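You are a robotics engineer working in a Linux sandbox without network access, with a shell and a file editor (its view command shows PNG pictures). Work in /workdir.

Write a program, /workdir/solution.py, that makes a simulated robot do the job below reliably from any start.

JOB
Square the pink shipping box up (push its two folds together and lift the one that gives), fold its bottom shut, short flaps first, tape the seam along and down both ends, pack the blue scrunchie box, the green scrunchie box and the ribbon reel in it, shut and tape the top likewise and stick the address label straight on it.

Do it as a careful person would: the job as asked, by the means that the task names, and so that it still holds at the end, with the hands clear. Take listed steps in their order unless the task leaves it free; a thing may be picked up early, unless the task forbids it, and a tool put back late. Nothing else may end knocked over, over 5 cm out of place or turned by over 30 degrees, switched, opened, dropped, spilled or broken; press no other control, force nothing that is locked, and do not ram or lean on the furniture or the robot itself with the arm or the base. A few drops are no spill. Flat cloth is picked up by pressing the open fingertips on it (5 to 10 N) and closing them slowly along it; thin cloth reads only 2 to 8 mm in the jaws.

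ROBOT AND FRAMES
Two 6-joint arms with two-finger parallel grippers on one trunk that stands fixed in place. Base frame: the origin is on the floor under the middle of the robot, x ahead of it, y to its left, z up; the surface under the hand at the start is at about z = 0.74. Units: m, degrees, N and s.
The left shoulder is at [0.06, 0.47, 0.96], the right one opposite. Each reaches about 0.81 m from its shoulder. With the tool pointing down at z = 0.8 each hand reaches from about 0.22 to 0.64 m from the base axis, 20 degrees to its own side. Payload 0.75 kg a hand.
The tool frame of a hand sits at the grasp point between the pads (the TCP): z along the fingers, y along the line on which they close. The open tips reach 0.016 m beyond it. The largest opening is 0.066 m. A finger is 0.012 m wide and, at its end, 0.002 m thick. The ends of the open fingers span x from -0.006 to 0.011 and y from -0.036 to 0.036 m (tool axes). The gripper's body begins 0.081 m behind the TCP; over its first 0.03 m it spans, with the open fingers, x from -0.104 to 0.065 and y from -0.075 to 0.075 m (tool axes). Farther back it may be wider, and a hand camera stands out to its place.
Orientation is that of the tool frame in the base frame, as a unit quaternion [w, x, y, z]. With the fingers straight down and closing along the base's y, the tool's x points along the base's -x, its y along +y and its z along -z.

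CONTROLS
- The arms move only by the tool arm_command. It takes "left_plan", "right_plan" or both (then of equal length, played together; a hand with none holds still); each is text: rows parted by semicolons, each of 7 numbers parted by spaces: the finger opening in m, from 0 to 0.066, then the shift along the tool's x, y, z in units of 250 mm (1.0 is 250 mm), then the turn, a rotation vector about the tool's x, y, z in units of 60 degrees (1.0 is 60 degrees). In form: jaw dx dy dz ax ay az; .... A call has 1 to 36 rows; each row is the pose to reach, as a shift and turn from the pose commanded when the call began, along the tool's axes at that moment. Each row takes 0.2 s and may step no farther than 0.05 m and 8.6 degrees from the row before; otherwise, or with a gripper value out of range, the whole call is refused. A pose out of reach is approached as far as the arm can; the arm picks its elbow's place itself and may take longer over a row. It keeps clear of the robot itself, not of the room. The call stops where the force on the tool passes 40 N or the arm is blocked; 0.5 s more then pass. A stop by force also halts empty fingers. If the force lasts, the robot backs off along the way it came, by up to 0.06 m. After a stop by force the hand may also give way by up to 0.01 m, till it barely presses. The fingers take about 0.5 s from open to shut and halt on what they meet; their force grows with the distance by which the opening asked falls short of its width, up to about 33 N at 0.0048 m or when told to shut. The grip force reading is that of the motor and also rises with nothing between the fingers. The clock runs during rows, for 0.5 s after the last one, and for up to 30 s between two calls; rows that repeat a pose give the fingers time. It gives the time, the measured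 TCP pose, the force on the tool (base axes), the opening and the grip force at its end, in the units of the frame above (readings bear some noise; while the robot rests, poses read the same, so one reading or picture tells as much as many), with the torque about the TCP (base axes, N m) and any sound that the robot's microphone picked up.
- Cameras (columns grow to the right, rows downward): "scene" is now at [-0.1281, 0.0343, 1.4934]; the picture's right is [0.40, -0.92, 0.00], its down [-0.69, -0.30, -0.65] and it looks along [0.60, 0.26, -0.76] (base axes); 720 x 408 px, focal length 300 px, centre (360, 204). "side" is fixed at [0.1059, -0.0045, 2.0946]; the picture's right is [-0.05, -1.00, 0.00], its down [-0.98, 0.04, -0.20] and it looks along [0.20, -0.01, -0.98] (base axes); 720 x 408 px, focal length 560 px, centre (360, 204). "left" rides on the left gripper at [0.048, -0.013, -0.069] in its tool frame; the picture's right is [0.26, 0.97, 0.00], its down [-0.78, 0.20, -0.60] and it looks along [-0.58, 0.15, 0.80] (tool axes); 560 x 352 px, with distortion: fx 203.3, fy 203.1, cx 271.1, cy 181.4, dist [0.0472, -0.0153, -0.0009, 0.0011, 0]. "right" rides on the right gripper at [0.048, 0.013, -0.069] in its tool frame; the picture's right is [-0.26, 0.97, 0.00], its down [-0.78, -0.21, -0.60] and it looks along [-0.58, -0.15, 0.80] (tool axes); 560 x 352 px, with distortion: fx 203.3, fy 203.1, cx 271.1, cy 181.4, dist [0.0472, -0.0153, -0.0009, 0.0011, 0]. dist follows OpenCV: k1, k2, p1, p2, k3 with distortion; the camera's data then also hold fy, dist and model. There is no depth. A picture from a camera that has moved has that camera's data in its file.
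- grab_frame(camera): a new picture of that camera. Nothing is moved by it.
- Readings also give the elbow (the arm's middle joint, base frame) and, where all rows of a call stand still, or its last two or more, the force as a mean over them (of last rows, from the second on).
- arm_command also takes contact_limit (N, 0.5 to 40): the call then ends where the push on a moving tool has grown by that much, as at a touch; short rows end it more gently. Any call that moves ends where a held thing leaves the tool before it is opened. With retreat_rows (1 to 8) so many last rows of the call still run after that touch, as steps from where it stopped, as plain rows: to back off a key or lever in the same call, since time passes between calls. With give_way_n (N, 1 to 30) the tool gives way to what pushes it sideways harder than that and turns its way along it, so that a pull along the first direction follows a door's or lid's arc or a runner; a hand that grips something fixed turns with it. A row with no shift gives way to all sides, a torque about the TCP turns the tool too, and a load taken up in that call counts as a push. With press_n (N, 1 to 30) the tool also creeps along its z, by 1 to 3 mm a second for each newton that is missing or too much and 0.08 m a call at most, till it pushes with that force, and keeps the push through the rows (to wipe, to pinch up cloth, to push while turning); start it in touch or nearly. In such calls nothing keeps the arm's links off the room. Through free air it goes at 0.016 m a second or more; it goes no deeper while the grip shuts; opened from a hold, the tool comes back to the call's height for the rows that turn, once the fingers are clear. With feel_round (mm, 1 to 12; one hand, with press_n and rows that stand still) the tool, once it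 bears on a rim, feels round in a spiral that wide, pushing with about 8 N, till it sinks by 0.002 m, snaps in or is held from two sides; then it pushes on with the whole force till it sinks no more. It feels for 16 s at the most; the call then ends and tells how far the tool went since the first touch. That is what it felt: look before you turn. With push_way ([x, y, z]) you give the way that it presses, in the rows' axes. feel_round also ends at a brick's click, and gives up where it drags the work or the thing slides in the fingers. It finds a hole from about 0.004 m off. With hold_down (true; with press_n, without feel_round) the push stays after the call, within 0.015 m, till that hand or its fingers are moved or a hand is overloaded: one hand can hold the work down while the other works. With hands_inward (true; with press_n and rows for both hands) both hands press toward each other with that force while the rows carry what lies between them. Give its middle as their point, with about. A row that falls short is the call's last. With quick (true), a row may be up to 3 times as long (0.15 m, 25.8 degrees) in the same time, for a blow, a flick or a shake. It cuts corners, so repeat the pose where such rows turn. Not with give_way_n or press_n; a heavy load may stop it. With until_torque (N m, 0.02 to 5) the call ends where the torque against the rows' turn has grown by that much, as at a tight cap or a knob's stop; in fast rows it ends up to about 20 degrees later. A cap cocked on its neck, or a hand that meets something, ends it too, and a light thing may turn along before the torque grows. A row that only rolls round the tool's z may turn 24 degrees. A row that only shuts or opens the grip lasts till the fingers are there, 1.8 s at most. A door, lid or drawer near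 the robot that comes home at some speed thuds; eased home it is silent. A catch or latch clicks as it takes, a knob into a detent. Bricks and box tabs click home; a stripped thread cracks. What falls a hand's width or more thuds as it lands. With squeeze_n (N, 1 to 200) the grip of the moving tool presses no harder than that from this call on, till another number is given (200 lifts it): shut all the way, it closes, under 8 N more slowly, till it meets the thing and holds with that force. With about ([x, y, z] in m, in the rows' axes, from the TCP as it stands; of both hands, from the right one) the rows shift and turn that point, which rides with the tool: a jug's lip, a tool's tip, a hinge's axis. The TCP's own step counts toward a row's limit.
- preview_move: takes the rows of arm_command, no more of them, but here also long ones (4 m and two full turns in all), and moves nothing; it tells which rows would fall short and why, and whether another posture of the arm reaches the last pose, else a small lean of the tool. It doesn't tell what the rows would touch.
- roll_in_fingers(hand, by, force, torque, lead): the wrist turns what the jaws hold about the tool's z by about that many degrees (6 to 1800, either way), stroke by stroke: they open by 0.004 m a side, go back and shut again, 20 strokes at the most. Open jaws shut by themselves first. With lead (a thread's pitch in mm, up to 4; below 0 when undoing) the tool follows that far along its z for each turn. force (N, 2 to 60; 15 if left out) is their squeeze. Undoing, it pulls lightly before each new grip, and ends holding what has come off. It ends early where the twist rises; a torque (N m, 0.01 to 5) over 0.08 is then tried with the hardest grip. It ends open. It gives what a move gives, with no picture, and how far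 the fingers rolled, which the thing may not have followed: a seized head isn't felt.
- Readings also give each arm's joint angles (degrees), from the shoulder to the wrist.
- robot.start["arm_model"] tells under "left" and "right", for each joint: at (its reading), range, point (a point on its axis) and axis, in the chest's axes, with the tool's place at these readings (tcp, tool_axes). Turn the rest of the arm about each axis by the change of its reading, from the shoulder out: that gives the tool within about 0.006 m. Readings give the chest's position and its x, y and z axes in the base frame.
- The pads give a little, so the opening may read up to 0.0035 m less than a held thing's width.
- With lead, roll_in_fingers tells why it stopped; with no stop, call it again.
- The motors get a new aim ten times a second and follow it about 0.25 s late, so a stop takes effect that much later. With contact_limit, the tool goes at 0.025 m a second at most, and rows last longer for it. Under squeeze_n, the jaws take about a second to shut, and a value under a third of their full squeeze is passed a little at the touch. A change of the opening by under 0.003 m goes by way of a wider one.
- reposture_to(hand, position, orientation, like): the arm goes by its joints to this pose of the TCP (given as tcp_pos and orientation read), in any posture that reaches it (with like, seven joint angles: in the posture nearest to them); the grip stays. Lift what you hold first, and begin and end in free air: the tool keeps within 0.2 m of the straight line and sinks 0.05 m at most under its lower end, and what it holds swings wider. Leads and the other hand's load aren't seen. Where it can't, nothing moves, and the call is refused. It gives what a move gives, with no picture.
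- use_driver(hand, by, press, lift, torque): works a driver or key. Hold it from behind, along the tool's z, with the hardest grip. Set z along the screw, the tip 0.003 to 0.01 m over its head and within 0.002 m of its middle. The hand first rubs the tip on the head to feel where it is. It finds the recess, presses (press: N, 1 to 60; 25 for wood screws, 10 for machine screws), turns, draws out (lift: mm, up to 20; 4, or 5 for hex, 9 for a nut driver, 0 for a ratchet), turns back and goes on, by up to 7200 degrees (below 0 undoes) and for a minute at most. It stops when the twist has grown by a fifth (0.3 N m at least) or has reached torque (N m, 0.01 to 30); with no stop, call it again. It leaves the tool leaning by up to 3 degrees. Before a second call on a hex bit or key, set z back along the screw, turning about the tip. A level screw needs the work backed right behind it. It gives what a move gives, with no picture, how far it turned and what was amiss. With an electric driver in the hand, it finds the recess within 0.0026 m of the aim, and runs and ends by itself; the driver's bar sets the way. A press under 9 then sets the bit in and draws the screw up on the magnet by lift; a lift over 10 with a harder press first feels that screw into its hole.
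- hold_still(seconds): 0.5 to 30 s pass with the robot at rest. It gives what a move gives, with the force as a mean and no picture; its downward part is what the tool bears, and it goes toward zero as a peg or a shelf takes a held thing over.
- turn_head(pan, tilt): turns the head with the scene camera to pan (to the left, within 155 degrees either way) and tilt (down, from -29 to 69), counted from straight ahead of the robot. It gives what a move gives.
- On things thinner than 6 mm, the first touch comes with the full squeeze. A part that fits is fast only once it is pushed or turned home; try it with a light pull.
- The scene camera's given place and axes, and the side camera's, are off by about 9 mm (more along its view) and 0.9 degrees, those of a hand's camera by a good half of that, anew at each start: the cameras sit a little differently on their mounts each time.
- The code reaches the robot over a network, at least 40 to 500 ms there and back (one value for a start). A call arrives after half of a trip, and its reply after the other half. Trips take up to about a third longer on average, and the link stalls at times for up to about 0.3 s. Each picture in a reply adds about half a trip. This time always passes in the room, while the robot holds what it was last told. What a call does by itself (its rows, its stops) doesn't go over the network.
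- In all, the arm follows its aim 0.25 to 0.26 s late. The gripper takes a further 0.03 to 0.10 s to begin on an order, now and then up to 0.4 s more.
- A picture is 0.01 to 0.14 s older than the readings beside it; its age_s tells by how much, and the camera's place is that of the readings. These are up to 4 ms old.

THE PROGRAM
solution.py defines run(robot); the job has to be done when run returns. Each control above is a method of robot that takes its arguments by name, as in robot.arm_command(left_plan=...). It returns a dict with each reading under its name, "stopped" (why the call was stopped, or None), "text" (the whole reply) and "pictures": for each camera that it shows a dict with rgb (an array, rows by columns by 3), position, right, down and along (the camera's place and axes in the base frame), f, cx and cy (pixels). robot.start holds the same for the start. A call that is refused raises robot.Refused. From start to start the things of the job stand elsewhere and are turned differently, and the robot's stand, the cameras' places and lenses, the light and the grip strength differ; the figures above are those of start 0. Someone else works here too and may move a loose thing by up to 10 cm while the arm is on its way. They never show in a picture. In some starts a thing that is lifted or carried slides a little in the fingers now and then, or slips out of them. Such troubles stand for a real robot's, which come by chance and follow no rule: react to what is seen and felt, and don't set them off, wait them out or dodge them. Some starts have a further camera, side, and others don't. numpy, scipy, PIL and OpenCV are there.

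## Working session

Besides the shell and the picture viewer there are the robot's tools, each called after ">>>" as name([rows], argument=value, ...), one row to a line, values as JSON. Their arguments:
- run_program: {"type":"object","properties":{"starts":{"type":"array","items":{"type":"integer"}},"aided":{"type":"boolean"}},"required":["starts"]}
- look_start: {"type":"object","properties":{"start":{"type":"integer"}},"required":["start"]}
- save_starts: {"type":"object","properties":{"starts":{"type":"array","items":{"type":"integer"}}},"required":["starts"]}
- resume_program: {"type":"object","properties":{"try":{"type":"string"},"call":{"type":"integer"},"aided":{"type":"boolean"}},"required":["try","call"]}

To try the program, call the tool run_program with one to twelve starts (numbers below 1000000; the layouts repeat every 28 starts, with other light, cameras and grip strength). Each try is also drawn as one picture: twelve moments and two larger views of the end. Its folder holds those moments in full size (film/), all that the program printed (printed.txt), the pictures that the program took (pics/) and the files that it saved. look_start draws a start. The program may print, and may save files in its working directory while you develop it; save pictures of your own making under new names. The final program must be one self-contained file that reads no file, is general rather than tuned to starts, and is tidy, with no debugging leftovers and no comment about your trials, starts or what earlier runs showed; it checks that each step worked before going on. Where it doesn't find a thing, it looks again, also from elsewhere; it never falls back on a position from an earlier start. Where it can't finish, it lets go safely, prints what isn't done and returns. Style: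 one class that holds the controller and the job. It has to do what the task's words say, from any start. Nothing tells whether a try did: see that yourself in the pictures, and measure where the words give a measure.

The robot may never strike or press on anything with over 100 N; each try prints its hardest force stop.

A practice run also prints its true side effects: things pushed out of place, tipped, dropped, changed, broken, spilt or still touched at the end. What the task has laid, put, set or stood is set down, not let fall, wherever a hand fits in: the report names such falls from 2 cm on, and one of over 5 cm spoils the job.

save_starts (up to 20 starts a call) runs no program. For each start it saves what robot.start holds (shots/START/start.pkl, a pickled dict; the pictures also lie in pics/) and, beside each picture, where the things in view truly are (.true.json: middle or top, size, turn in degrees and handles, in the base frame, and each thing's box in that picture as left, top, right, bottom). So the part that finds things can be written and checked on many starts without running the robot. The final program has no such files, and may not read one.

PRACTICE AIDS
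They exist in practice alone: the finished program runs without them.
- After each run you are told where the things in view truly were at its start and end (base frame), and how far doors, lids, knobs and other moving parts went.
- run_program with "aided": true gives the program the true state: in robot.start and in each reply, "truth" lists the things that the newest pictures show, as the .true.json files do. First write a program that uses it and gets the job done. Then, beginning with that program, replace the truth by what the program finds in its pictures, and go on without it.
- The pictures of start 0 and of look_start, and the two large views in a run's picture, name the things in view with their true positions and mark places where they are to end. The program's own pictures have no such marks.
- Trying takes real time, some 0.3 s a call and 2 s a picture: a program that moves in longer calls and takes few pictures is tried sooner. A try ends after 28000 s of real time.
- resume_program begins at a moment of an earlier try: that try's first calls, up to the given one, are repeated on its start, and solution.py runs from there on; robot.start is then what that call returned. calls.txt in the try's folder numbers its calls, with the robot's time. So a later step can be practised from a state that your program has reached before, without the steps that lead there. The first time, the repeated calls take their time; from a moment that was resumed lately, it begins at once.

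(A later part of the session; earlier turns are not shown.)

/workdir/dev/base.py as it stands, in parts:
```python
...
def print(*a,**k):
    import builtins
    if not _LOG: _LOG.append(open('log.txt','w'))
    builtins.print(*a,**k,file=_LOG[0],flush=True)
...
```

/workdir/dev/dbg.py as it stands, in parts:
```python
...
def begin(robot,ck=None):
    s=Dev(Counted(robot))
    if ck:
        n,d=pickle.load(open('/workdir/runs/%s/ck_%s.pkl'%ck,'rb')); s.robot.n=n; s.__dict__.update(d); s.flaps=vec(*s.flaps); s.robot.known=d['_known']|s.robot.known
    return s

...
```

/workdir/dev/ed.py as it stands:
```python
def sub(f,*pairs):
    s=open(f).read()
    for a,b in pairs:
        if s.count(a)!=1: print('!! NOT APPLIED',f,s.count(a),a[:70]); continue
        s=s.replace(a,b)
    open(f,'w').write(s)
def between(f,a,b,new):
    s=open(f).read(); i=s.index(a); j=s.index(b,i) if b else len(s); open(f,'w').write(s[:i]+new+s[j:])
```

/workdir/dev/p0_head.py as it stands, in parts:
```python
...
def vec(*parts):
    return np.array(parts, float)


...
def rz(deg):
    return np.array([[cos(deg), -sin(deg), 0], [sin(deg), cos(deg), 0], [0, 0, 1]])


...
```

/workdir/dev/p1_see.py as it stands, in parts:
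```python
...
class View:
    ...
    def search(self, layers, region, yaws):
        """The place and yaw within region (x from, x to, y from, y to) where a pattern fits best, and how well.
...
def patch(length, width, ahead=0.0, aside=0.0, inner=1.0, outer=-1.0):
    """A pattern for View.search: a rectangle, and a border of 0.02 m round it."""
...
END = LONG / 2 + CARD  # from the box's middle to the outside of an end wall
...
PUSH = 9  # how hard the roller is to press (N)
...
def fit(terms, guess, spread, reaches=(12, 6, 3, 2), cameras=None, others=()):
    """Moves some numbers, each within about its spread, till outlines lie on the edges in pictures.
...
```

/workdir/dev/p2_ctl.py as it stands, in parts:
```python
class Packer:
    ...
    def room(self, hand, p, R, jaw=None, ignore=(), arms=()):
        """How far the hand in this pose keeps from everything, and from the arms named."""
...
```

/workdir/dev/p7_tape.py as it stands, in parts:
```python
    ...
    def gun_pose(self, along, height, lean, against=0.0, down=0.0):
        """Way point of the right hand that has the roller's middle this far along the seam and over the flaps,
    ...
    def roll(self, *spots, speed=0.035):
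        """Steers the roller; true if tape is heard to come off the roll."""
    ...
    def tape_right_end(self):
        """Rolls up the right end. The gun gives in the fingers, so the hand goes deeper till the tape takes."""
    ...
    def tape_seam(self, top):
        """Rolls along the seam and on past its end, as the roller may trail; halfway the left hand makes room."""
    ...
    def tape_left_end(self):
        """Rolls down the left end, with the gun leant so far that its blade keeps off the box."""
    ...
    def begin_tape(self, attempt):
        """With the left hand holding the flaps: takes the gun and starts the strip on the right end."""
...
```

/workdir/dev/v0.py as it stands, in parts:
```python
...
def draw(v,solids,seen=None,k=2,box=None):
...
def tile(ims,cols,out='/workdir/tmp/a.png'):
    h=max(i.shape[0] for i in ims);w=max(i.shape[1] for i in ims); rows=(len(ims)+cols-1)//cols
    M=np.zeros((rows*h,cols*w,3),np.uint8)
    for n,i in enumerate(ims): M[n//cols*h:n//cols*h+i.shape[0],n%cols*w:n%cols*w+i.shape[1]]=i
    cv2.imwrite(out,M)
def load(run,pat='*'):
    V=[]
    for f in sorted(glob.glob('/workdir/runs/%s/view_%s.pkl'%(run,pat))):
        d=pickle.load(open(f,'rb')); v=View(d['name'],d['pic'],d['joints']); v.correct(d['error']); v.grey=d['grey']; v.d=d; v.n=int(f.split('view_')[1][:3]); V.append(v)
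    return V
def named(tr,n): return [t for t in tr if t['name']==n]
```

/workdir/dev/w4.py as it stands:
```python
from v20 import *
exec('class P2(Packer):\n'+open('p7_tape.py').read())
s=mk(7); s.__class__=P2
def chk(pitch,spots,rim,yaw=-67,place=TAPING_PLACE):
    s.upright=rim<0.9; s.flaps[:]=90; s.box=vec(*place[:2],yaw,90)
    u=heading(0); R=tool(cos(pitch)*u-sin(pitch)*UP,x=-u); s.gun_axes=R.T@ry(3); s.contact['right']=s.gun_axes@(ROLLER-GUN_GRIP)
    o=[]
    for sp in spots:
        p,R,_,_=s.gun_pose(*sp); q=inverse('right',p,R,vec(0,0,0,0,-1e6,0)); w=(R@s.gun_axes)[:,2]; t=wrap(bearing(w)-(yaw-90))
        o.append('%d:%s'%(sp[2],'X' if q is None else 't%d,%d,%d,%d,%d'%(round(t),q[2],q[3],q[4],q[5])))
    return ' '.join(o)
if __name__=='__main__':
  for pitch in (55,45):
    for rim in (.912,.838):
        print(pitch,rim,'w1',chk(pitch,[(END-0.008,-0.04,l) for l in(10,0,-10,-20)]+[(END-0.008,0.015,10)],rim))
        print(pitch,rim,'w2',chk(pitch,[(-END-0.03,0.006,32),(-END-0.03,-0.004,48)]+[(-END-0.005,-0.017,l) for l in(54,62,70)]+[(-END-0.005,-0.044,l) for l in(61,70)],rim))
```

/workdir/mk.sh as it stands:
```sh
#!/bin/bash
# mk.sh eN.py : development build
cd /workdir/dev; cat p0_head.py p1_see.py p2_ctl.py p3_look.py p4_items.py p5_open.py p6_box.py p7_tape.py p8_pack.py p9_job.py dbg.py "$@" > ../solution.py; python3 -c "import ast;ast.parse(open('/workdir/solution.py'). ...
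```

```bash
cd /workdir/runs; cut -c1-330 086_start223/log.txt; cd ../dev; python3 - <<'E'
import cv2,glob
f=sorted(glob.glob('../runs/086_start223/pics/*_scene.png'))[-3:]
import numpy as np
ims=[cv2.resize(cv2.imread(x)[90:290,190:420],None,fx=2,fy=2,interpolation=cv2.INTER_CUBIC) for x in f]
cv2.imwrite('../tmp/a.png',np.hstack(ims))
E
```

```text
   #135 L[1 2 -1] at [138 -51] true [131 -1 -44] lean 8/9 tilt 89 box -3,3,0 sk -1.1 w21.8 
   #136 L[1 2 -1] at [109 -20] true [121 2 -15] lean 14/10 tilt 91 box -3,3,0 sk 1.1 w23.2  r r
   #137 L[2 2 -1] at [102 1] true [112 1 5] lean 13/8 tilt 91 box -3,3,0 sk 1.8 w23.2 
   #138 L[2 2 -1] at [32 7] true [28 0 11] lean 15/15 tilt 90 box -3,3,0 sk 0.0 w22.0  r r r
   #142 box [0.355 -0.168] [-66.1 88.2] ag [77] BOX [0.285 -0.194 0.864] yaw -66.0 tilt 90 Bb=90.3 Fb=90.3 Lb=90 Bt=3.8 Ft=0.8 Lt=-0.4 Lw=89.2
   #143 L[2 -1 2] at [-151 -3] true [-157 -6 -1] lean 19/20 tilt 89 box -4,2,0 sk -1.4 w21.8  r r r r
== w call 143 
   #144 L[2 -1 2] at [-132 -19] true [-139 -7 -22] lean 60/61 tilt 90 box -4,2,0 sk 1.1 w21.8 
{'name': 'red tape gun', 'centre': [0.253, 0.049, 1.008], 'size': [0.307, 0.125, 0.058], 'yaw': -65.0, 'tilt': 90, 'foot_top_z': [0.877, 1.139], 'handles': [[0.215, 0.13, 1.04]]}
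   #146 L[2 -1 2] at [-108 -15] true [-121 -0 -26] lean 56/61 tilt 91 box -4,2,0 sk -1.1 w22.6 
{'name': 'red tape gun', 'centre': [0.269, 0.029, 1.01], 'size': [0.307, 0.125, 0.058], 'yaw': -67.0, 'tilt': 91, 'foot_top_z': [0.872, 1.147], 'handles': [[0.235, 0.11, 1.047]]} [-1 24 -5]
   #149 L[2 -1 2] at [-109 -20] true [-122 -6 -35] lean 63/69 tilt 91 box -4,2,0 sk -0.2 w22.6 
   #150 L[2 -1 2] at [-108 -21] true [-122 -13 -42] lean 68/75 tilt 92 box -4,2,0 sk 0.6 w23.2  r
```

View /workdir/tmp/a.png

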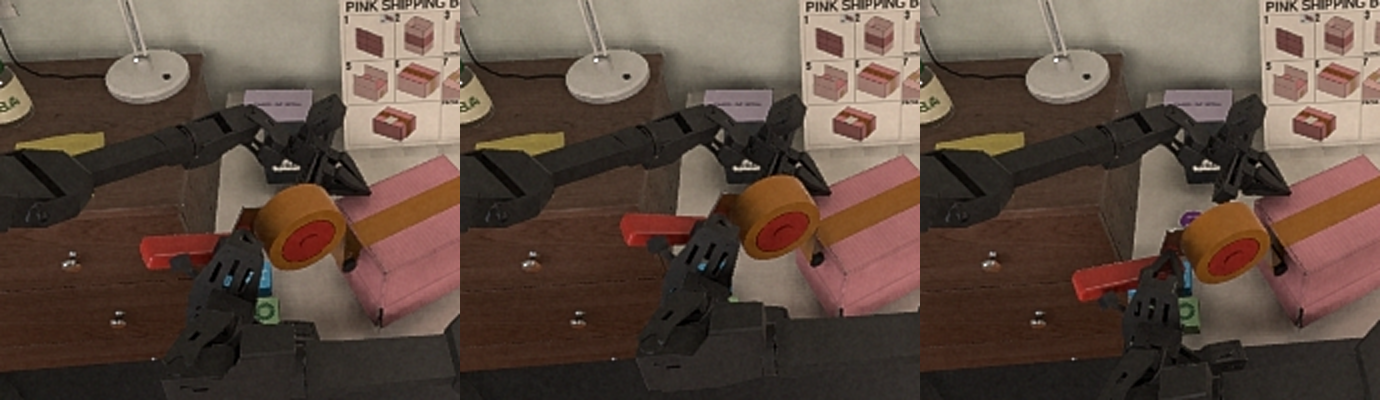

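```bash
cd /workdir/dev; cat > e52.py <<'E'
def main(robot):
    s=begin(robot,('085_start223','t0')); note=s.roll_note; s.roll_note=lambda:None
    s.tape_right_end(); s.tape_seam(0.006); s.roll_note=note
    s.roll((-END - 0.042, 0.012, 30), (-END - 0.034, 0.008, 50), (-END - 0.02, -0.002, 62))
    for w in (-0.011,-0.005,0): s.roll((-END+w, -0.002, 62))
    for z in (-0.002,-0.008,-0.014,-0.02,-0.026,-0.032,-0.038,-0.044): s.roll((-END, z, 64, PUSH))
E
../mk.sh e52.py
```

```text
(no output)
```

>>> resume_program(try="085_start223", call=134, aided=true)

```text
start 223: the program ran to its end; ended at 360 s after 21 calls; force stops 0; side effects: order box back bottom is still touched; order gun is still touched; order gun does not stay where it was left; picture: runs/087_start223/film.png
truly, at the start (base frame, m): pink shipping box middle [0.448, -0.246, 0.742], turned -94.0 degrees; scrunchie box middle [0.343, 0.133, 0.757], turned -89.0 degrees; pink shipping box inside top [0.406, -0.243, 0.818], turned -94.0 degrees; scrunchie box middle [0.441, -0.047, 0.757], turned 168.0 degrees; ribbon reel middle [0.466, 0.077, 0.753], turned 93.0 degrees; address label middle [0.58, 0.032, 0.816], turned -90.0 degrees; pink shipping box left bottom flap middle [0.367, -0.21, 0.748], turned to 0.0 degrees (shut 90.0, open 0.0); pink shipping box front bottom flap middle [0.362, -0.24, 0.742], turned to 0.0 degrees (shut 90.0, open 0.0); pink shipping box left wall middle [0.45, -0.215, 0.748], turned to 2.0 degrees (shut 90.0, open 0.0); pink shipping box back bottom flap middle [0.352, -0.39, 0.751], turned to 0.0 degrees (shut 90.0, open 0.0); pink shipping box back wall middle [0.438, -0.395, 0.751], turned to 178.0 degrees (shut 90.0, open 0.0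); pink shipping box left top flap middle [0.532, -0.221, 0.748], turned to 0.0 degrees (shut 90.0, open 0.0); pink shipping box front top flap middle [0.534, -0.251, 0.742], turned to 0.0 degrees (shut 90.0, open 0.0); pink shipping box back top flap middle [0.524, -0.401, 0.751], turned to 0.0 degrees (shut 90.0, open 0.0); label feeder middle [0.633, 0.032, 0.777], turned -90.0 degrees; red tape gun middle [0.441, -0.619, 0.769], turned 10.0 degrees
truly, at the end (base frame, m): pink shipping box middle [0.285, -0.194, 0.864], turned -66.0 degrees; scrunchie box middle [0.343, 0.133, 0.757], turned -89.0 degrees; pink shipping box inside top [0.355, -0.162, 0.906], turned -66.0 degrees; scrunchie box middle [0.271, 0.119, 0.757], turned 91.0 degrees; ribbon reel middle [0.466, 0.077, 0.753], turned 93.0 degrees; address label middle [0.58, 0.032, 0.816], turned -90.0 degrees; red tape gun middle [0.267, 0.03, 0.972], turned -67.0 degrees; pink shipping box left bottom flap middle [0.326, -0.101, 0.908], turned to 90.0 degrees (shut 90.0, open 0.0); pink shipping box back bottom flap middle [0.391, -0.148, 0.912], turned to 90.3 degrees (shut 90.0, open 0.0); pink shipping box back wall middle [0.425, -0.132, 0.864], turned to 90.8 degrees (shut 90.0, open 0.0); pink shipping box left wall middle [0.311, -0.066, 0.864], turned to 89.2 degrees (shut 90.0, open 0.0); pink shipping box front bottom flap middle [0.32, -0.178, 0.912], turned to 90.3 degrees (shut 90.0, open 0.0); pink shipping box right bottom flap middle [0.384, -0.225, 0.908], turned to 90.0 degrees (shut 90.0, open 0.0); pink shipping box left top flap middle [0.311, -0.066, 0.781], turned to -0.4 degrees (shut 90.0, open 0.0); pink shipping box front top flap middle [0.285, -0.194, 0.778], turned to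 0.8 degrees (shut 90.0, open 0.0); label feeder middle [0.633, 0.032, 0.777], turned -90.0 degrees
truly, parts that move: pink shipping box left bottom flap turns from 90 (shut) to 0 (open) degrees: 0 at the start, 0 to 90 on the way, 90 at the end; pink shipping box front bottom flap turns from 90 (shut) to 0 (open) degrees: 0 at the start, 0 to 90.3 on the way, 90.3 at the end; pink shipping box left wall turns from 90 (shut) to 0 (open) degrees: 2 at the start, 2 to 89.2 on the way, 89.2 at the end; pink shipping box back bottom flap turns from 90 (shut) to 0 (open) degrees: 0 at the start, 0 to 90.3 on the way, 90.3 at the end; pink shipping box back wall turns from 90 (shut) to 0 (open) degrees: 178 at the start, 90.8 to 178 on the way, 90.8 at the end; pink shipping box left top flap turns from 90 (shut) to 0 (open) degrees: 0 at the start, -0.5 to 0 on the way, -0.4 at the end; pink shipping box front top flap turns from 90 (shut) to 0 (open) degrees: 0 at the start, 0 to 0.8 on the way, 0.8 at the end; pink shipping box back top flap turns from 90 (shut) to 0 (open) degrees: 0 at the start, 0 to 0 on the way, 0 at the end
```

```bash
cd /workdir/runs; cut -c1-130 087_start223/log.txt
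```

```text
   #142 box [0.355 -0.168] [-66.3 88.2] ag [79] BOX [0.285 -0.194 0.864] yaw -66.0 tilt 90 Bb=90.3 Fb=90.3 Lb=90 Rb=90 Ft=0.8 Lt=-
   #144 L[2 -0 2] at [-133 -6] true [-139 -8 -8] lean 59/60 tilt 90 box -5,2,0 sk 1.9 w21.8 
   #145 L[2 -0 2] at [-121 -5] true [-127 -5 -8] lean 60/61 tilt 91 box -5,2,0 sk 1.1 w21.8 
   #146 L[2 -0 2] at [-115 -4] true [-123 -3 -8] lean 59/61 tilt 91 box -5,2,0 sk -0.0 w21.8 
   #147 L[2 -0 2] at [-114 -5] true [-122 -4 -11] lean 58/61 tilt 91 box -5,2,0 sk -0.0 w22.0 
   #148 L[2 -1 2] at [-107 -6] true [-123 -5 -20] lean 57/63 tilt 91 box -5,2,0 sk -1.1 w22.7 
   #149 L[2 -1 2] at [-106 -13] true [-122 -2 -28] lean 58/64 tilt 91 box -5,2,0 sk -0.6 w22.9 
   #150 L[2 -1 2] at [-105 -18] true [-122 -3 -35] lean 57/64 tilt 91 box -5,2,0 sk -1.1 w23.0 
   #151 L[2 -1 2] at [-105 -22] true [-122 -3 -39] lean 57/64 tilt 92 box -5,2,0 sk -1.1 w23.0  r
   #152 L[2 -1 2] at [-105 -27] true [-122 -3 -44] lean 57/64 tilt 92 box -5,2,0 sk -1.1 w23.0 
   #153 L[2 -1 2] at [-105 -35] true [-121 -3 -51] lean 57/63 tilt 92 box -5,2,0 sk -1.1 w23.0 
   #154 L[2 -1 2] at [-105 -41] true [-122 -3 -59] lean 57/64 tilt 92 box -5,2,0 sk -1.1 w23.0 
   #155 L[2 -1 2] at [-105 -46] true [-121 -2 -63] lean 57/64 tilt 92 box -5,2,0 sk -0.6 w23.0 
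```

```bash
cd /workdir/runs; cut -c1-120 084_start7/log.txt | grep -av "box \[" | head -50; cd ../dev; cat > w14.py <<'E'
from w4 import *
for pitch in (55,47):
 for place in ((.35,-.195),(.365,-.195)):
  for rim in (.912,.838):
    sp=[(END+.034,-.047,10),(-END-.022,-.006,78),(-END,-.018,75),(-END,-.03,72),(-END,-.041,68),(-END-.016,-.041,66),(-END-.028,-.041,56)]
    o=chk(pitch,sp,rim,-66,place); W=s.walls; s.walls={'p':W['platform']}
    print(pitch,place,rim,o,[int(1e3*s.room('right',*s.gun_pose(*x)[:2],0.022)) for x in sp]); s.walls=W
E
python3 w14.py
```

```text
   #156 free at [133 -47] true [141 -0 -47] lean 9.9 (hand 9.9) yaw 4 tilt 91 box 1 w21.9 gf21 Fe0 
   #157 w1 10 0 at [102 -25] true [119 1 -25] lean 11.8 (hand 8.8) yaw 9 tilt 92 box 1 w22.3 gf21 Fe4 
   #158    out at [135 -48] true [146 -0 -48] lean 11.3 (hand 9.8) yaw 11 tilt 92 box 1 w21.9 gf20 Fe-2 
   #159 w1 10 10 at [94 -26] true [119 1 -27] lean 14.6 (hand 9.0) yaw 11 tilt 93 box 1 w23.0 gf21 Fe5 
   #160    out at [134 -47] true [148 -1 -49] lean 11.5 (hand 9.6) yaw 13 tilt 93 box 1 w21.9 gf21 Fe-1 
   #161 w1 10 20 at [86 -26] true [120 2 -29] lean 17.4 (hand 9.4) yaw 9 tilt 93 box 1 w23.6 gf21 Fe6  r
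   #162    out at [135 -47] true [152 1 -52] lean 12.4 (hand 9.9) yaw 16 tilt 94 box 1 w22.1 gf21 Fe-1  r snap
   #163 w1 3 10 at [94 -25] true [121 2 -34] lean 8.1 (hand 2.2) yaw 29 tilt 94 box 1 w23.0 gf21 Fe3 
   #164    out at [133 -47] true [150 0 -54] lean 12.3 (hand 9.6) yaw 19 tilt 95 box 1 w22.3 gf21 Fe1 
   #165 w1 3 25 at [82 -26] true [119 2 -36] lean 11.6 (hand 2.6) yaw 19 tilt 94 box 1 w24.1 gf21 Fe6  r
   #166    out at [134 -47] true [154 1 -56] lean 13.3 (hand 9.8) yaw 22 tilt 95 box 1 w22.4 gf21 Fe1  r snap
   #167 top at [29 6] true [78 3 10] lean 32.7 (hand 20.9) yaw 5 tilt 89 box 1 w24.8 gf22 Fe8  r r
   #172 edge at [-104 1] true [-57 4 10] lean 39.3 (hand 27.9) yaw 5 tilt 89 box 1 w24.8 gf20 Fe12  r r r r
   #173 free at [-142 -19] true [-122 -3 -19] lean 52.3 (hand 49.9) yaw 2 tilt 93 box 1 w21.9 gf20 Fe20 
   #174 >> heard: snap, rip
   #174 w2 54 -6 at [-129 -25] true [-125 3 -29] lean 52.1 (hand 51.3) yaw -2 tilt 96 box 11 w22.3 gf21 Fe-21  snap, r
   #175    down at [-124 -48] true [-126 4 -52] lean 58.6 (hand 58.3) yaw -3 tilt 97 box 17 w22.3 gf21 Fe15  r
   #177 w2 62 0 at [-117 -21] true [-125 5 -23] lean 60.7 (hand 60.0) yaw -4 tilt 97 box 24 w22.3 gf21 Fe-12  r
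   #178    down at [-117 -48] true [-125 3 -49] lean 65.7 (hand 65.4) yaw -2 tilt 97 box 24 w22.3 gf21 Fe-10  r
   #180 w2 68 0 at [-116 -22] true [-124 1 -22] lean 67.0 (hand 66.4) yaw -1 tilt 97 box 24 w22.3 gf21 Fe-12  r
   #181    down at [-114 -50] true [-124 7 -50] lean 69.4 (hand 69.1) yaw -3 tilt 97 box 26 w22.3 gf21 Fe-9  r
   #183 w2 68 8 at [-114 -23] true [-124 7 -23] lean 66.4 (hand 65.7) yaw -4 tilt 97 box 26 w22.1 gf21 Fe-12  r
   #184    down at [-108 -45] true [-125 11 -46] lean 68.3 (hand 67.8) yaw -6 tilt 97 box 33 w22.3 gf21 Fe3  r
   #186 w2 54 8 at [-108 -21] true [-127 14 -26] lean 52.7 (hand 52.9) yaw -7 tilt 96 box 33 w22.3 gf21 Fe-13  r
   #187    down at [-108 -48] true [-125 12 -50] lean 59.2 (hand 58.8) yaw -8 tilt 97 box 33 w22.3 gf21 Fe14  r
   #190 >> heard: snap
   ERR gun [2 1] 0.4
regrip 55 (-0.04, -0.017, 0.759)
   gun slip -2.7 [-1 -1 1 1 1] ag [75 71] model-true [-2 -5 -4] fit-true [-2 -4 -1] tilt 88
   #204 free at [134 -45] true [141 3 -46] lean 9.4 (hand 9.7) yaw 6 tilt 91 box 2 w21.9 gf21 Fe-1 
   #205 w1 10 0 at [104 -26] true [119 20 -26] lean 9.5 (hand 8.9) yaw 11 tilt 91 box -3 w21.9 gf21 Fe4 
   #206    out at [134 -46] true [146 20 -47] lean 10.0 (hand 10.0) yaw 11 tilt 91 box -3 w21.9 gf21 Fe1 
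   #207 w1 10 10 at [94 -27] true [120 30 -28] lean 11.8 (hand 8.8) yaw 12 tilt 91 box -8 w22.4 gf21 Fe5 
   #208    out at [134 -46] true [150 35 -48] lean 10.1 (hand 9.9) yaw 12 tilt 91 box -8 w21.9 gf21 Fe-0 
   ERR gun [4 2] 0.7
regrip 47 (-0.043, -0.017, 0.759)
   gun slip -8.5 [3 -1 0 2 -2] ag [62 61] model-true [-4 0 5] fit-true [-5 -4 2] tilt 82
   #223 free at [133 -46] true [143 3 -49] lean 9.7 (hand 10.0) yaw 0 tilt 90 box 2 w21.9 gf21 Fe-1 
   #224 w1 10 0 at [101 -25] true [119 17 -28] lean 9.8 (hand 8.5) yaw 6 tilt 90 box -2 w21.9 gf21 Fe3 
   #225    out at [134 -45] true [150 17 -48] lean 10.4 (hand 9.7) yaw 3 tilt 90 box -2 w21.9 gf21 Fe-0 
   #226 w1 10 10 at [90 -25] true [118 36 -28] lean 11.4 (hand 8.4) yaw 3 tilt 88 box -9 w22.6 gf21 Fe4 
   #227    out at [133 -45] true [151 41 -50] lean 10.0 (hand 9.8) yaw 6 tilt 90 box -9 w21.8 gf21 Fe-1 
55 (0.35, -0.195) 0.912 10:t0,129,158,-23,13 78:t3,37,99,-102,20 75:t0,46,102,-101,26 72:t0,49,104,-100,30 68:t0,53,106,-98,35 66:t0,47,106,-99,33 56:t0,53,111,-95,40 [203, 75, 75, 74, 78, 86, 122]
55 (0.35, -0.195) 0.838 10:t0,139,123,-10,50 78:t3,38,101,-100,27 75:t0,47,103,-99,34 72:t0,50,105,-98,38 68:t0,55,107,-95,43 66:t0,50,108,-96,41 56:t0,58,112,-91,49 [139, 1, 1, 0, 4, 12, 48]
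55 (0.365, -0.195) 0.912 10:t0,127,161,-22,10 78:t1,29,98,-102,16 75:t0,46,101,-100,26 72:t0,49,103,-98,30 68:t0,53,105,-96,35 66:t0,47,106,-97,33 56:t0,53,111,-93,39 [210, 75, 75, 74, 78, 86, 122]
55 (0.365, -0.195) 0.838 10:t0,137,126,-8,46 78:t3,39,100,-99,27 75:t0,47,103,-98,34 72:t0,50,104,-96,38 68:t0,55,106,-94,43 66:t0,50,107,-95,41 56:t0,58,111,-90,49 [148, 1, 1, 0, 4, 12, 48]
47 (0.35, -0.195) 0.912 10:t0,123,163,-35,9 78:t9,38,101,-105,19 75:t8,51,104,-102,28 72:t6,49,106,-102,29 68:t4,49,109,-102,32 66:t5,44,109,-102,30 56:t2,43,115,-101,34 [220, 78, 78, 78, 82, 90, 128]
47 (0.35, -0.195) 0.838 10:t0,133,151,-20,22 78:t9,39,103,-103,27 75:t6,47,106,-102,34 72:t4,45,108,-102,35 68:t1,43,110,-102,37 66:t2,39,111,-102,36 56:t0,45,116,-99,42 [153, 4, 4, 4, 8, 16, 54]
47 (0.365, -0.195) 0.912 10:t0,120,164,-34,7 78:t9,39,101,-103,20 75:t7,49,104,-102,27 72:t5,47,106,-102,28 68:t3,46,108,-102,30 66:t4,42,109,-102,29 56:t1,40,114,-101,32 [226, 78, 78, 78, 82, 90, 128]
47 (0.365, -0.195) 0.838 10:t0,131,153,-19,19 78:t9,40,103,-102,28 75:t5,45,105,-102,32 72:t3,43,107,-102,34 68:t0,40,110,-102,35 66:t1,35,110,-102,34 56:t0,45,116,-98,41 [162, 4, 4, 4, 8, 16, 54]
```

```bash
cd /workdir/dev; cat > e52.py <<'E'
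def main(robot):
    s=begin(robot,('085_start223','t0')); note=s.roll_note; s.roll_note=lambda:None
    s.tape_right_end(); s.tape_seam(0.006); s.roll_note=note
    s.roll((-END - 0.042, 0.008, 30), (-END - 0.034, 0.004, 52), (-END - 0.02, -0.006, 74))
    s.roll((-END-0.003, -0.006, 76),(-END-0.003, -0.006, 76,PUSH))
    for z,l in ((-0.012,76),(-0.018,75),(-0.024,73),(-0.03,72),(-0.041,68)): s.roll((-END-0.002, z, l, PUSH))
E
../mk.sh e52.py
```

```text
(no output)
```

>>> resume_program(try="085_start223", call=134, aided=true)

```text
start 223: the program ran to its end; ended at 358 s after 16 calls; force stops 0; side effects: order box back bottom is still touched; order gun is still touched; picture: runs/088_start223/film.png
truly, at the start (base frame, m): pink shipping box middle [0.448, -0.246, 0.742], turned -94.0 degrees; scrunchie box middle [0.343, 0.133, 0.757], turned -89.0 degrees; pink shipping box inside top [0.406, -0.243, 0.818], turned -94.0 degrees; scrunchie box middle [0.441, -0.047, 0.757], turned 168.0 degrees; ribbon reel middle [0.466, 0.077, 0.753], turned 93.0 degrees; address label middle [0.58, 0.032, 0.816], turned -90.0 degrees; pink shipping box left bottom flap middle [0.367, -0.21, 0.748], turned to 0.0 degrees (shut 90.0, open 0.0); pink shipping box front bottom flap middle [0.362, -0.24, 0.742], turned to 0.0 degrees (shut 90.0, open 0.0); pink shipping box left wall middle [0.45, -0.215, 0.748], turned to 2.0 degrees (shut 90.0, open 0.0); pink shipping box back bottom flap middle [0.352, -0.39, 0.751], turned to 0.0 degrees (shut 90.0, open 0.0); pink shipping box back wall middle [0.438, -0.395, 0.751], turned to 178.0 degrees (shut 90.0, open 0.0); pink shipping box left top flap middle [0.532, -0.221, 0.748], turned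 to 0.0 degrees (shut 90.0, open 0.0); pink shipping box front top flap middle [0.534, -0.251, 0.742], turned to 0.0 degrees (shut 90.0, open 0.0); pink shipping box back top flap middle [0.524, -0.401, 0.751], turned to 0.0 degrees (shut 90.0, open 0.0); label feeder middle [0.633, 0.032, 0.777], turned -90.0 degrees; red tape gun middle [0.441, -0.619, 0.769], turned 10.0 degrees
truly, at the end (base frame, m): pink shipping box middle [0.285, -0.194, 0.864], turned -66.0 degrees; scrunchie box middle [0.343, 0.133, 0.757], turned -89.0 degrees; pink shipping box inside top [0.355, -0.162, 0.906], turned -66.0 degrees; scrunchie box middle [0.271, 0.119, 0.757], turned 91.0 degrees; ribbon reel middle [0.466, 0.077, 0.753], turned 93.0 degrees; address label middle [0.58, 0.032, 0.816], turned -90.0 degrees; red tape gun middle [0.264, 0.036, 0.976], turned -70.0 degrees; pink shipping box left bottom flap middle [0.326, -0.101, 0.908], turned to 90.0 degrees (shut 90.0, open 0.0); pink shipping box back bottom flap middle [0.391, -0.148, 0.912], turned to 90.3 degrees (shut 90.0, open 0.0); pink shipping box back wall middle [0.425, -0.132, 0.864], turned to 90.8 degrees (shut 90.0, open 0.0); pink shipping box left wall middle [0.311, -0.066, 0.864], turned to 89.2 degrees (shut 90.0, open 0.0); pink shipping box front bottom flap middle [0.32, -0.178, 0.912], turned to 90.3 degrees (shut 90.0, open 0.0); pink shipping box right bottom flap middle [0.384, -0.225, 0.908], turned to 90.0 degrees (shut 90.0, open 0.0); pink shipping box left top flap middle [0.311, -0.066, 0.781], turned to -0.4 degrees (shut 90.0, open 0.0); pink shipping box front top flap middle [0.285, -0.194, 0.778], turned to 0.7 degrees (shut 90.0, open 0.0); label feeder middle [0.633, 0.032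, 0.777], turned -90.0 degrees
truly, parts that move: pink shipping box left bottom flap turns from 90 (shut) to 0 (open) degrees: 0 at the start, 0 to 90 on the way, 90 at the end; pink shipping box front bottom flap turns from 90 (shut) to 0 (open) degrees: 0 at the start, 0 to 90.3 on the way, 90.3 at the end; pink shipping box left wall turns from 90 (shut) to 0 (open) degrees: 2 at the start, 2 to 89.2 on the way, 89.2 at the end; pink shipping box back bottom flap turns from 90 (shut) to 0 (open) degrees: 0 at the start, 0 to 90.3 on the way, 90.3 at the end; pink shipping box back wall turns from 90 (shut) to 0 (open) degrees: 178 at the start, 90.8 to 178 on the way, 90.8 at the end; pink shipping box left top flap turns from 90 (shut) to 0 (open) degrees: 0 at the start, -0.5 to 0 on the way, -0.4 at the end; pink shipping box front top flap turns from 90 (shut) to 0 (open) degrees: 0 at the start, 0 to 0.7 on the way, 0.7 at the end; pink shipping box back top flap turns from 90 (shut) to 0 (open) degrees: 0 at the start, 0 to 0 on the way, 0 at the end
```

```bash
cd /workdir/runs; cut -c1-130 088_start223/log.txt
```

```text
   #142 box [0.355 -0.168] [-66.3 88.2] ag [80] BOX [0.285 -0.194 0.864] yaw -66.0 tilt 90 Bb=90.3 Fb=90.3 Lb=90 Rb=90 Ft=0.7 Lt=-
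   #144 L[3 -0 3] at [-131 -11] true [-137 -19 -16] lean 71/73 tilt 90 box -5,2,0 sk 5.2 w21.8 
   #145 L[3 -0 2] at [-107 -7] true [-122 -14 -25] lean 68/75 tilt 92 box -5,2,0 sk -0.5 w23.0  r
   #146 L[3 -0 2] at [-106 -6] true [-121 -10 -25] lean 68/74 tilt 92 box -5,2,0 sk -0.2 w23.2 
   #147 L[3 -0 2] at [-106 -17] true [-121 -10 -36] lean 68/74 tilt 92 box -5,2,0 sk 0.1 w23.2 
   #148 L[3 -0 2] at [-105 -22] true [-122 -8 -41] lean 65/72 tilt 92 box -5,2,0 sk -1.0 w23.2 
   #149 L[3 -0 2] at [-105 -30] true [-122 -5 -50] lean 64/71 tilt 92 box -5,2,0 sk -2.1 w23.2  r
   #150 L[3 -0 3] at [-104 -35] true [-123 -2 -55] lean 59/67 tilt 92 box -5,2,0 sk -4.1 w23.2 
```

```bash
cd /workdir/dev; cat > f2.py <<'E'
from ed import *
between('p7_tape.py','    def tape_left_end(','    def begin_tape(','''    def tape_left_end(self):
        """Rolls down the left end, with the gun leant far over: so it presses harder, and its blade keeps off the box.
        True if the tape came this far in one piece."""
        self.roll((-END - 0.042, 0.008, 30), (-END - 0.034, 0.004, 52), (-END - 0.022, -0.005, 68))
        whole = "snap" not in self.heard
        for wall in -END + vec(-0.003, 0.007, 0.016):
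            if self.roll((wall, -0.006, 76), (wall, -0.006, 76, PUSH), (wall, -0.018, 74, PUSH), (wall, -0.03, 71, PUSH),
                         (wall, -0.039, 68, PUSH), (wall - 0.006, -0.039, 67)):
                break
            self.roll((-END - 0.022, -0.035, 66), (-END - 0.022, -0.002, 68))
        return whole

''')
E
python3 f2.py
grep -a -A8 "== t0 call" ../runs/085_start221/log.txt | cut -c1-220; grep -a -B6 -A3 "left the tool\|thud" ../runs/083_start5/log.txt | cut -c1-200 | head -24; cat > w18.py <<'E'
from v0 import *
ims=[]
for run in ('085_start221','083_start5','085_start198'):
    V=[v for v in load(run,'*_scene')]; v=V[-1]
    print(run,v.n,named(v.d['truth'],'red tape gun'),v.d['things'].get('gun'))
    ims.append(draw(v,None,k=2,box=(330,40,720,300)))
tile(ims,2)
E
python3 w18.py
```

```text
== t0 call 141 
#142 t349 r [0.405 -0.300 1.050] e [0.0 0.0 0.0] [0.0 0.0 0.0] F [1 -1 2] w0.0 q [31 -22 129 154 -25 27]
   #142 >> stopped in row 8 (right hand): the held thing left the tool; the commanded pose is now the measured one
FAILED #144 t357 the tape gun did not stay in the right hand, or it met something carry:756 < roll:1594 < tape_right_end:1600
FAILED #147 t362 the right hand cannot reach [ 0.671 -0.529  0.875] reach:664 < posture:810 < bring:861
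FAILED #150 t365 the right hand cannot reach [ 0.67  -0.528  0.875] reach:664 < posture:810 < bring:861
FAILED #152 t367 the right hand cannot reach [ 0.67  -0.528  0.875] reach:664 < posture:810 < bring:861
   #156 box [0.354 -0.165] [-66.7 88.6] ag [82] BOX [0.273 -0.193 0.864] yaw -67.0 tilt 90 Bb=53.2 Fb=53.2 Lb=88.1 Rb=88.1 Ft=1 Rt=1.2 Lw=88.7
#157 t377 l [0.363 -0.043 1.050] e [-0.1 0.5 0.6] [0.0 0.0 0.0] F [-5 11 0] w66.0 q [60 14 98 -18 1 20]
   #189 roll aim [-116 -17] at [-120 -3 -22] w22.1 F [-12 3 -8] L [0 5 3] 18 box [15 -6] -64 g[3 -4 2]  r
   #190 roll aim [-113 -44] at [-116 -5 -51] w22.1 F [10 -8 -4] L [0 5 3] 17 box [17 -6] -63 g[3 -5 3]  r r
   #191 roll aim [-143 40] at [-145 -2 38] w21.8 F [-12 8 0] L [0 5 3] 18 box [17 -6] -63 g[6 -4 -3] 
   #192 >> heard: snap
   #192 roll aim [100 60] at [98 -2 58] w21.8 F [-3 10 2] L [0 5 3] 18 box [17 -6] -63 g[5 -8 -6]  snap
#194 t459 r [0.542 -0.483 1.069] e [0.0 0.0 -0.0] [0.0 0.0 0.0] F [-2 -2 -4] w0.0 q [5 -3 129 35 -32 23]
   #194 >> heard: thud | stopped in row 20 (right hand): the held thing left the tool; the commanded pose is now the measured one
   #207 box [0.370 -0.186] [-62.8 89.6] ag [89] BOX [0.295 -0.226 0.864] yaw -63.0 tilt 90 Bb=90.3 Fb=90.1 Lb=90 Rb=90 Ft=1 Rt=-0.9 Lw=90.2
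   tape seam 9999999999999999999 left end 99999 right end 99999
== s6 call 208 taping its bottom t482
085_start221 180 [] [  0.63  -0.46 110.16]
083_start5 351 [] [  0.59  -0.56 -13.93]
085_start198 419 [{'name': 'red tape gun', 'centre': [0.222, 0.018, 0.769], 'size': [0.307, 0.125, 0.058], 'yaw': -83.0, 'tilt': 0, 'foot_top_z': [0.74, 0.798], 'handles': [[0.194, 0.109, 0.769]]}] [ 0.44 -0.58 15.74]
```

View /workdir/tmp/a.png

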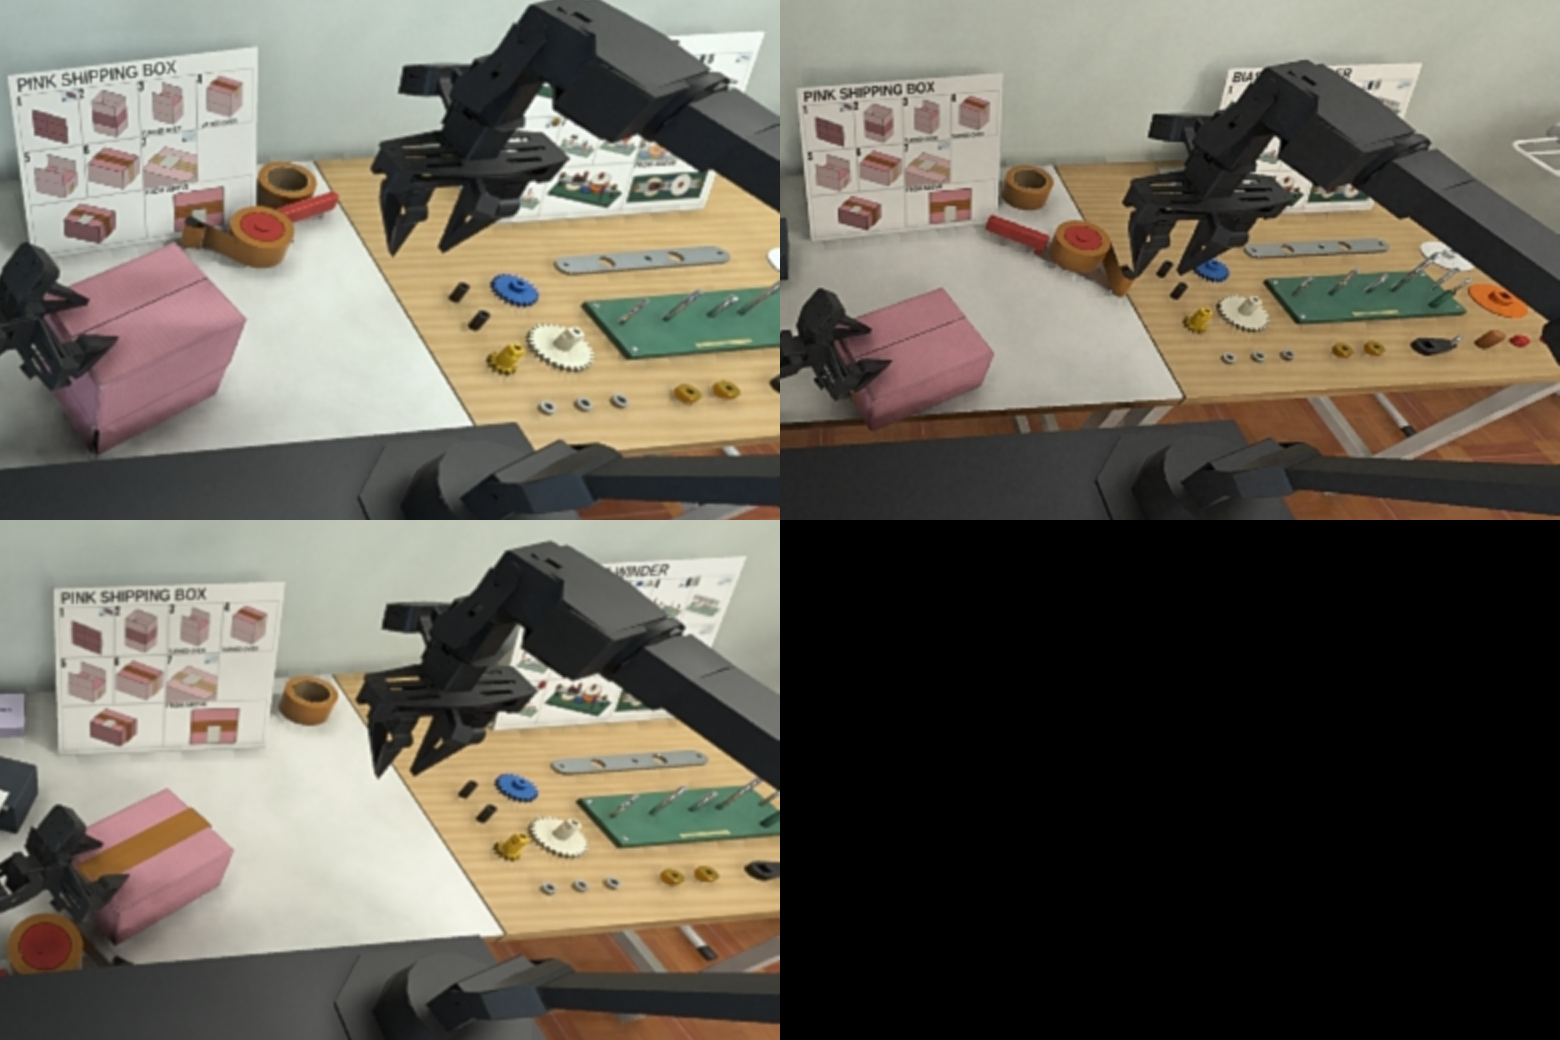

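```bash
cd /workdir/dev; cat > w18.py <<'E'
from v0 import *
ims=[]
for run,box in (('085_start221',(400,100,520,200)),('083_start5',(410,110,530,210))):
    V=[v for v in load(run,'*_scene')]; v=V[-1]
    for m in (1,-1):
        def M(sh): return lambda p:[vec(*p[:2],0)+(s*(1,m,1))@rz(p[2]).T for s in sh((0,0,0))]
        layers=[(red, 0.775, patch(0.13, 0.026, -0.089, -0.017*m)), (red, 0.795, patch(0.055, 0.055, 0.035, 0.008*m)),(amber, 0.793, patch(0.06, 0.06, 0.035, 0.008*m, -0.5, 1))]
        g,sc=v.search(layers,(0.2,0.75,-0.8,-0.1),range(-180,180,5))
        x,sd,ag=fit([(v,red,M(gun_handle)),(v,amber,M(gun_tape))],g,(0.008,0.008,6),(4,3,2)); print(run,m,g,round(sc,2),x,ag)
        ims.append(draw(v,M(gun_handle)(x)+M(gun_tape)(x),k=5,box=box))
tile(ims,2)
E
python3 w18.py
```

```text
085_start221 1 [  0.62  -0.46 110.  ] 0.57 [  0.63  -0.46 109.26] [0.23 0.34]
085_start221 -1 [  0.62  -0.46 125.  ] 0.5 [  0.62  -0.46 125.5 ] [0.14 0.23]
083_start5 1 [   0.63   -0.52 -125.  ] 0.64 [   0.64   -0.52 -125.06] [0.85 0.47]
083_start5 -1 [   0.63   -0.52 -105.  ] 0.57 [   0.64   -0.53 -104.9 ] [0.38 0.32]
```

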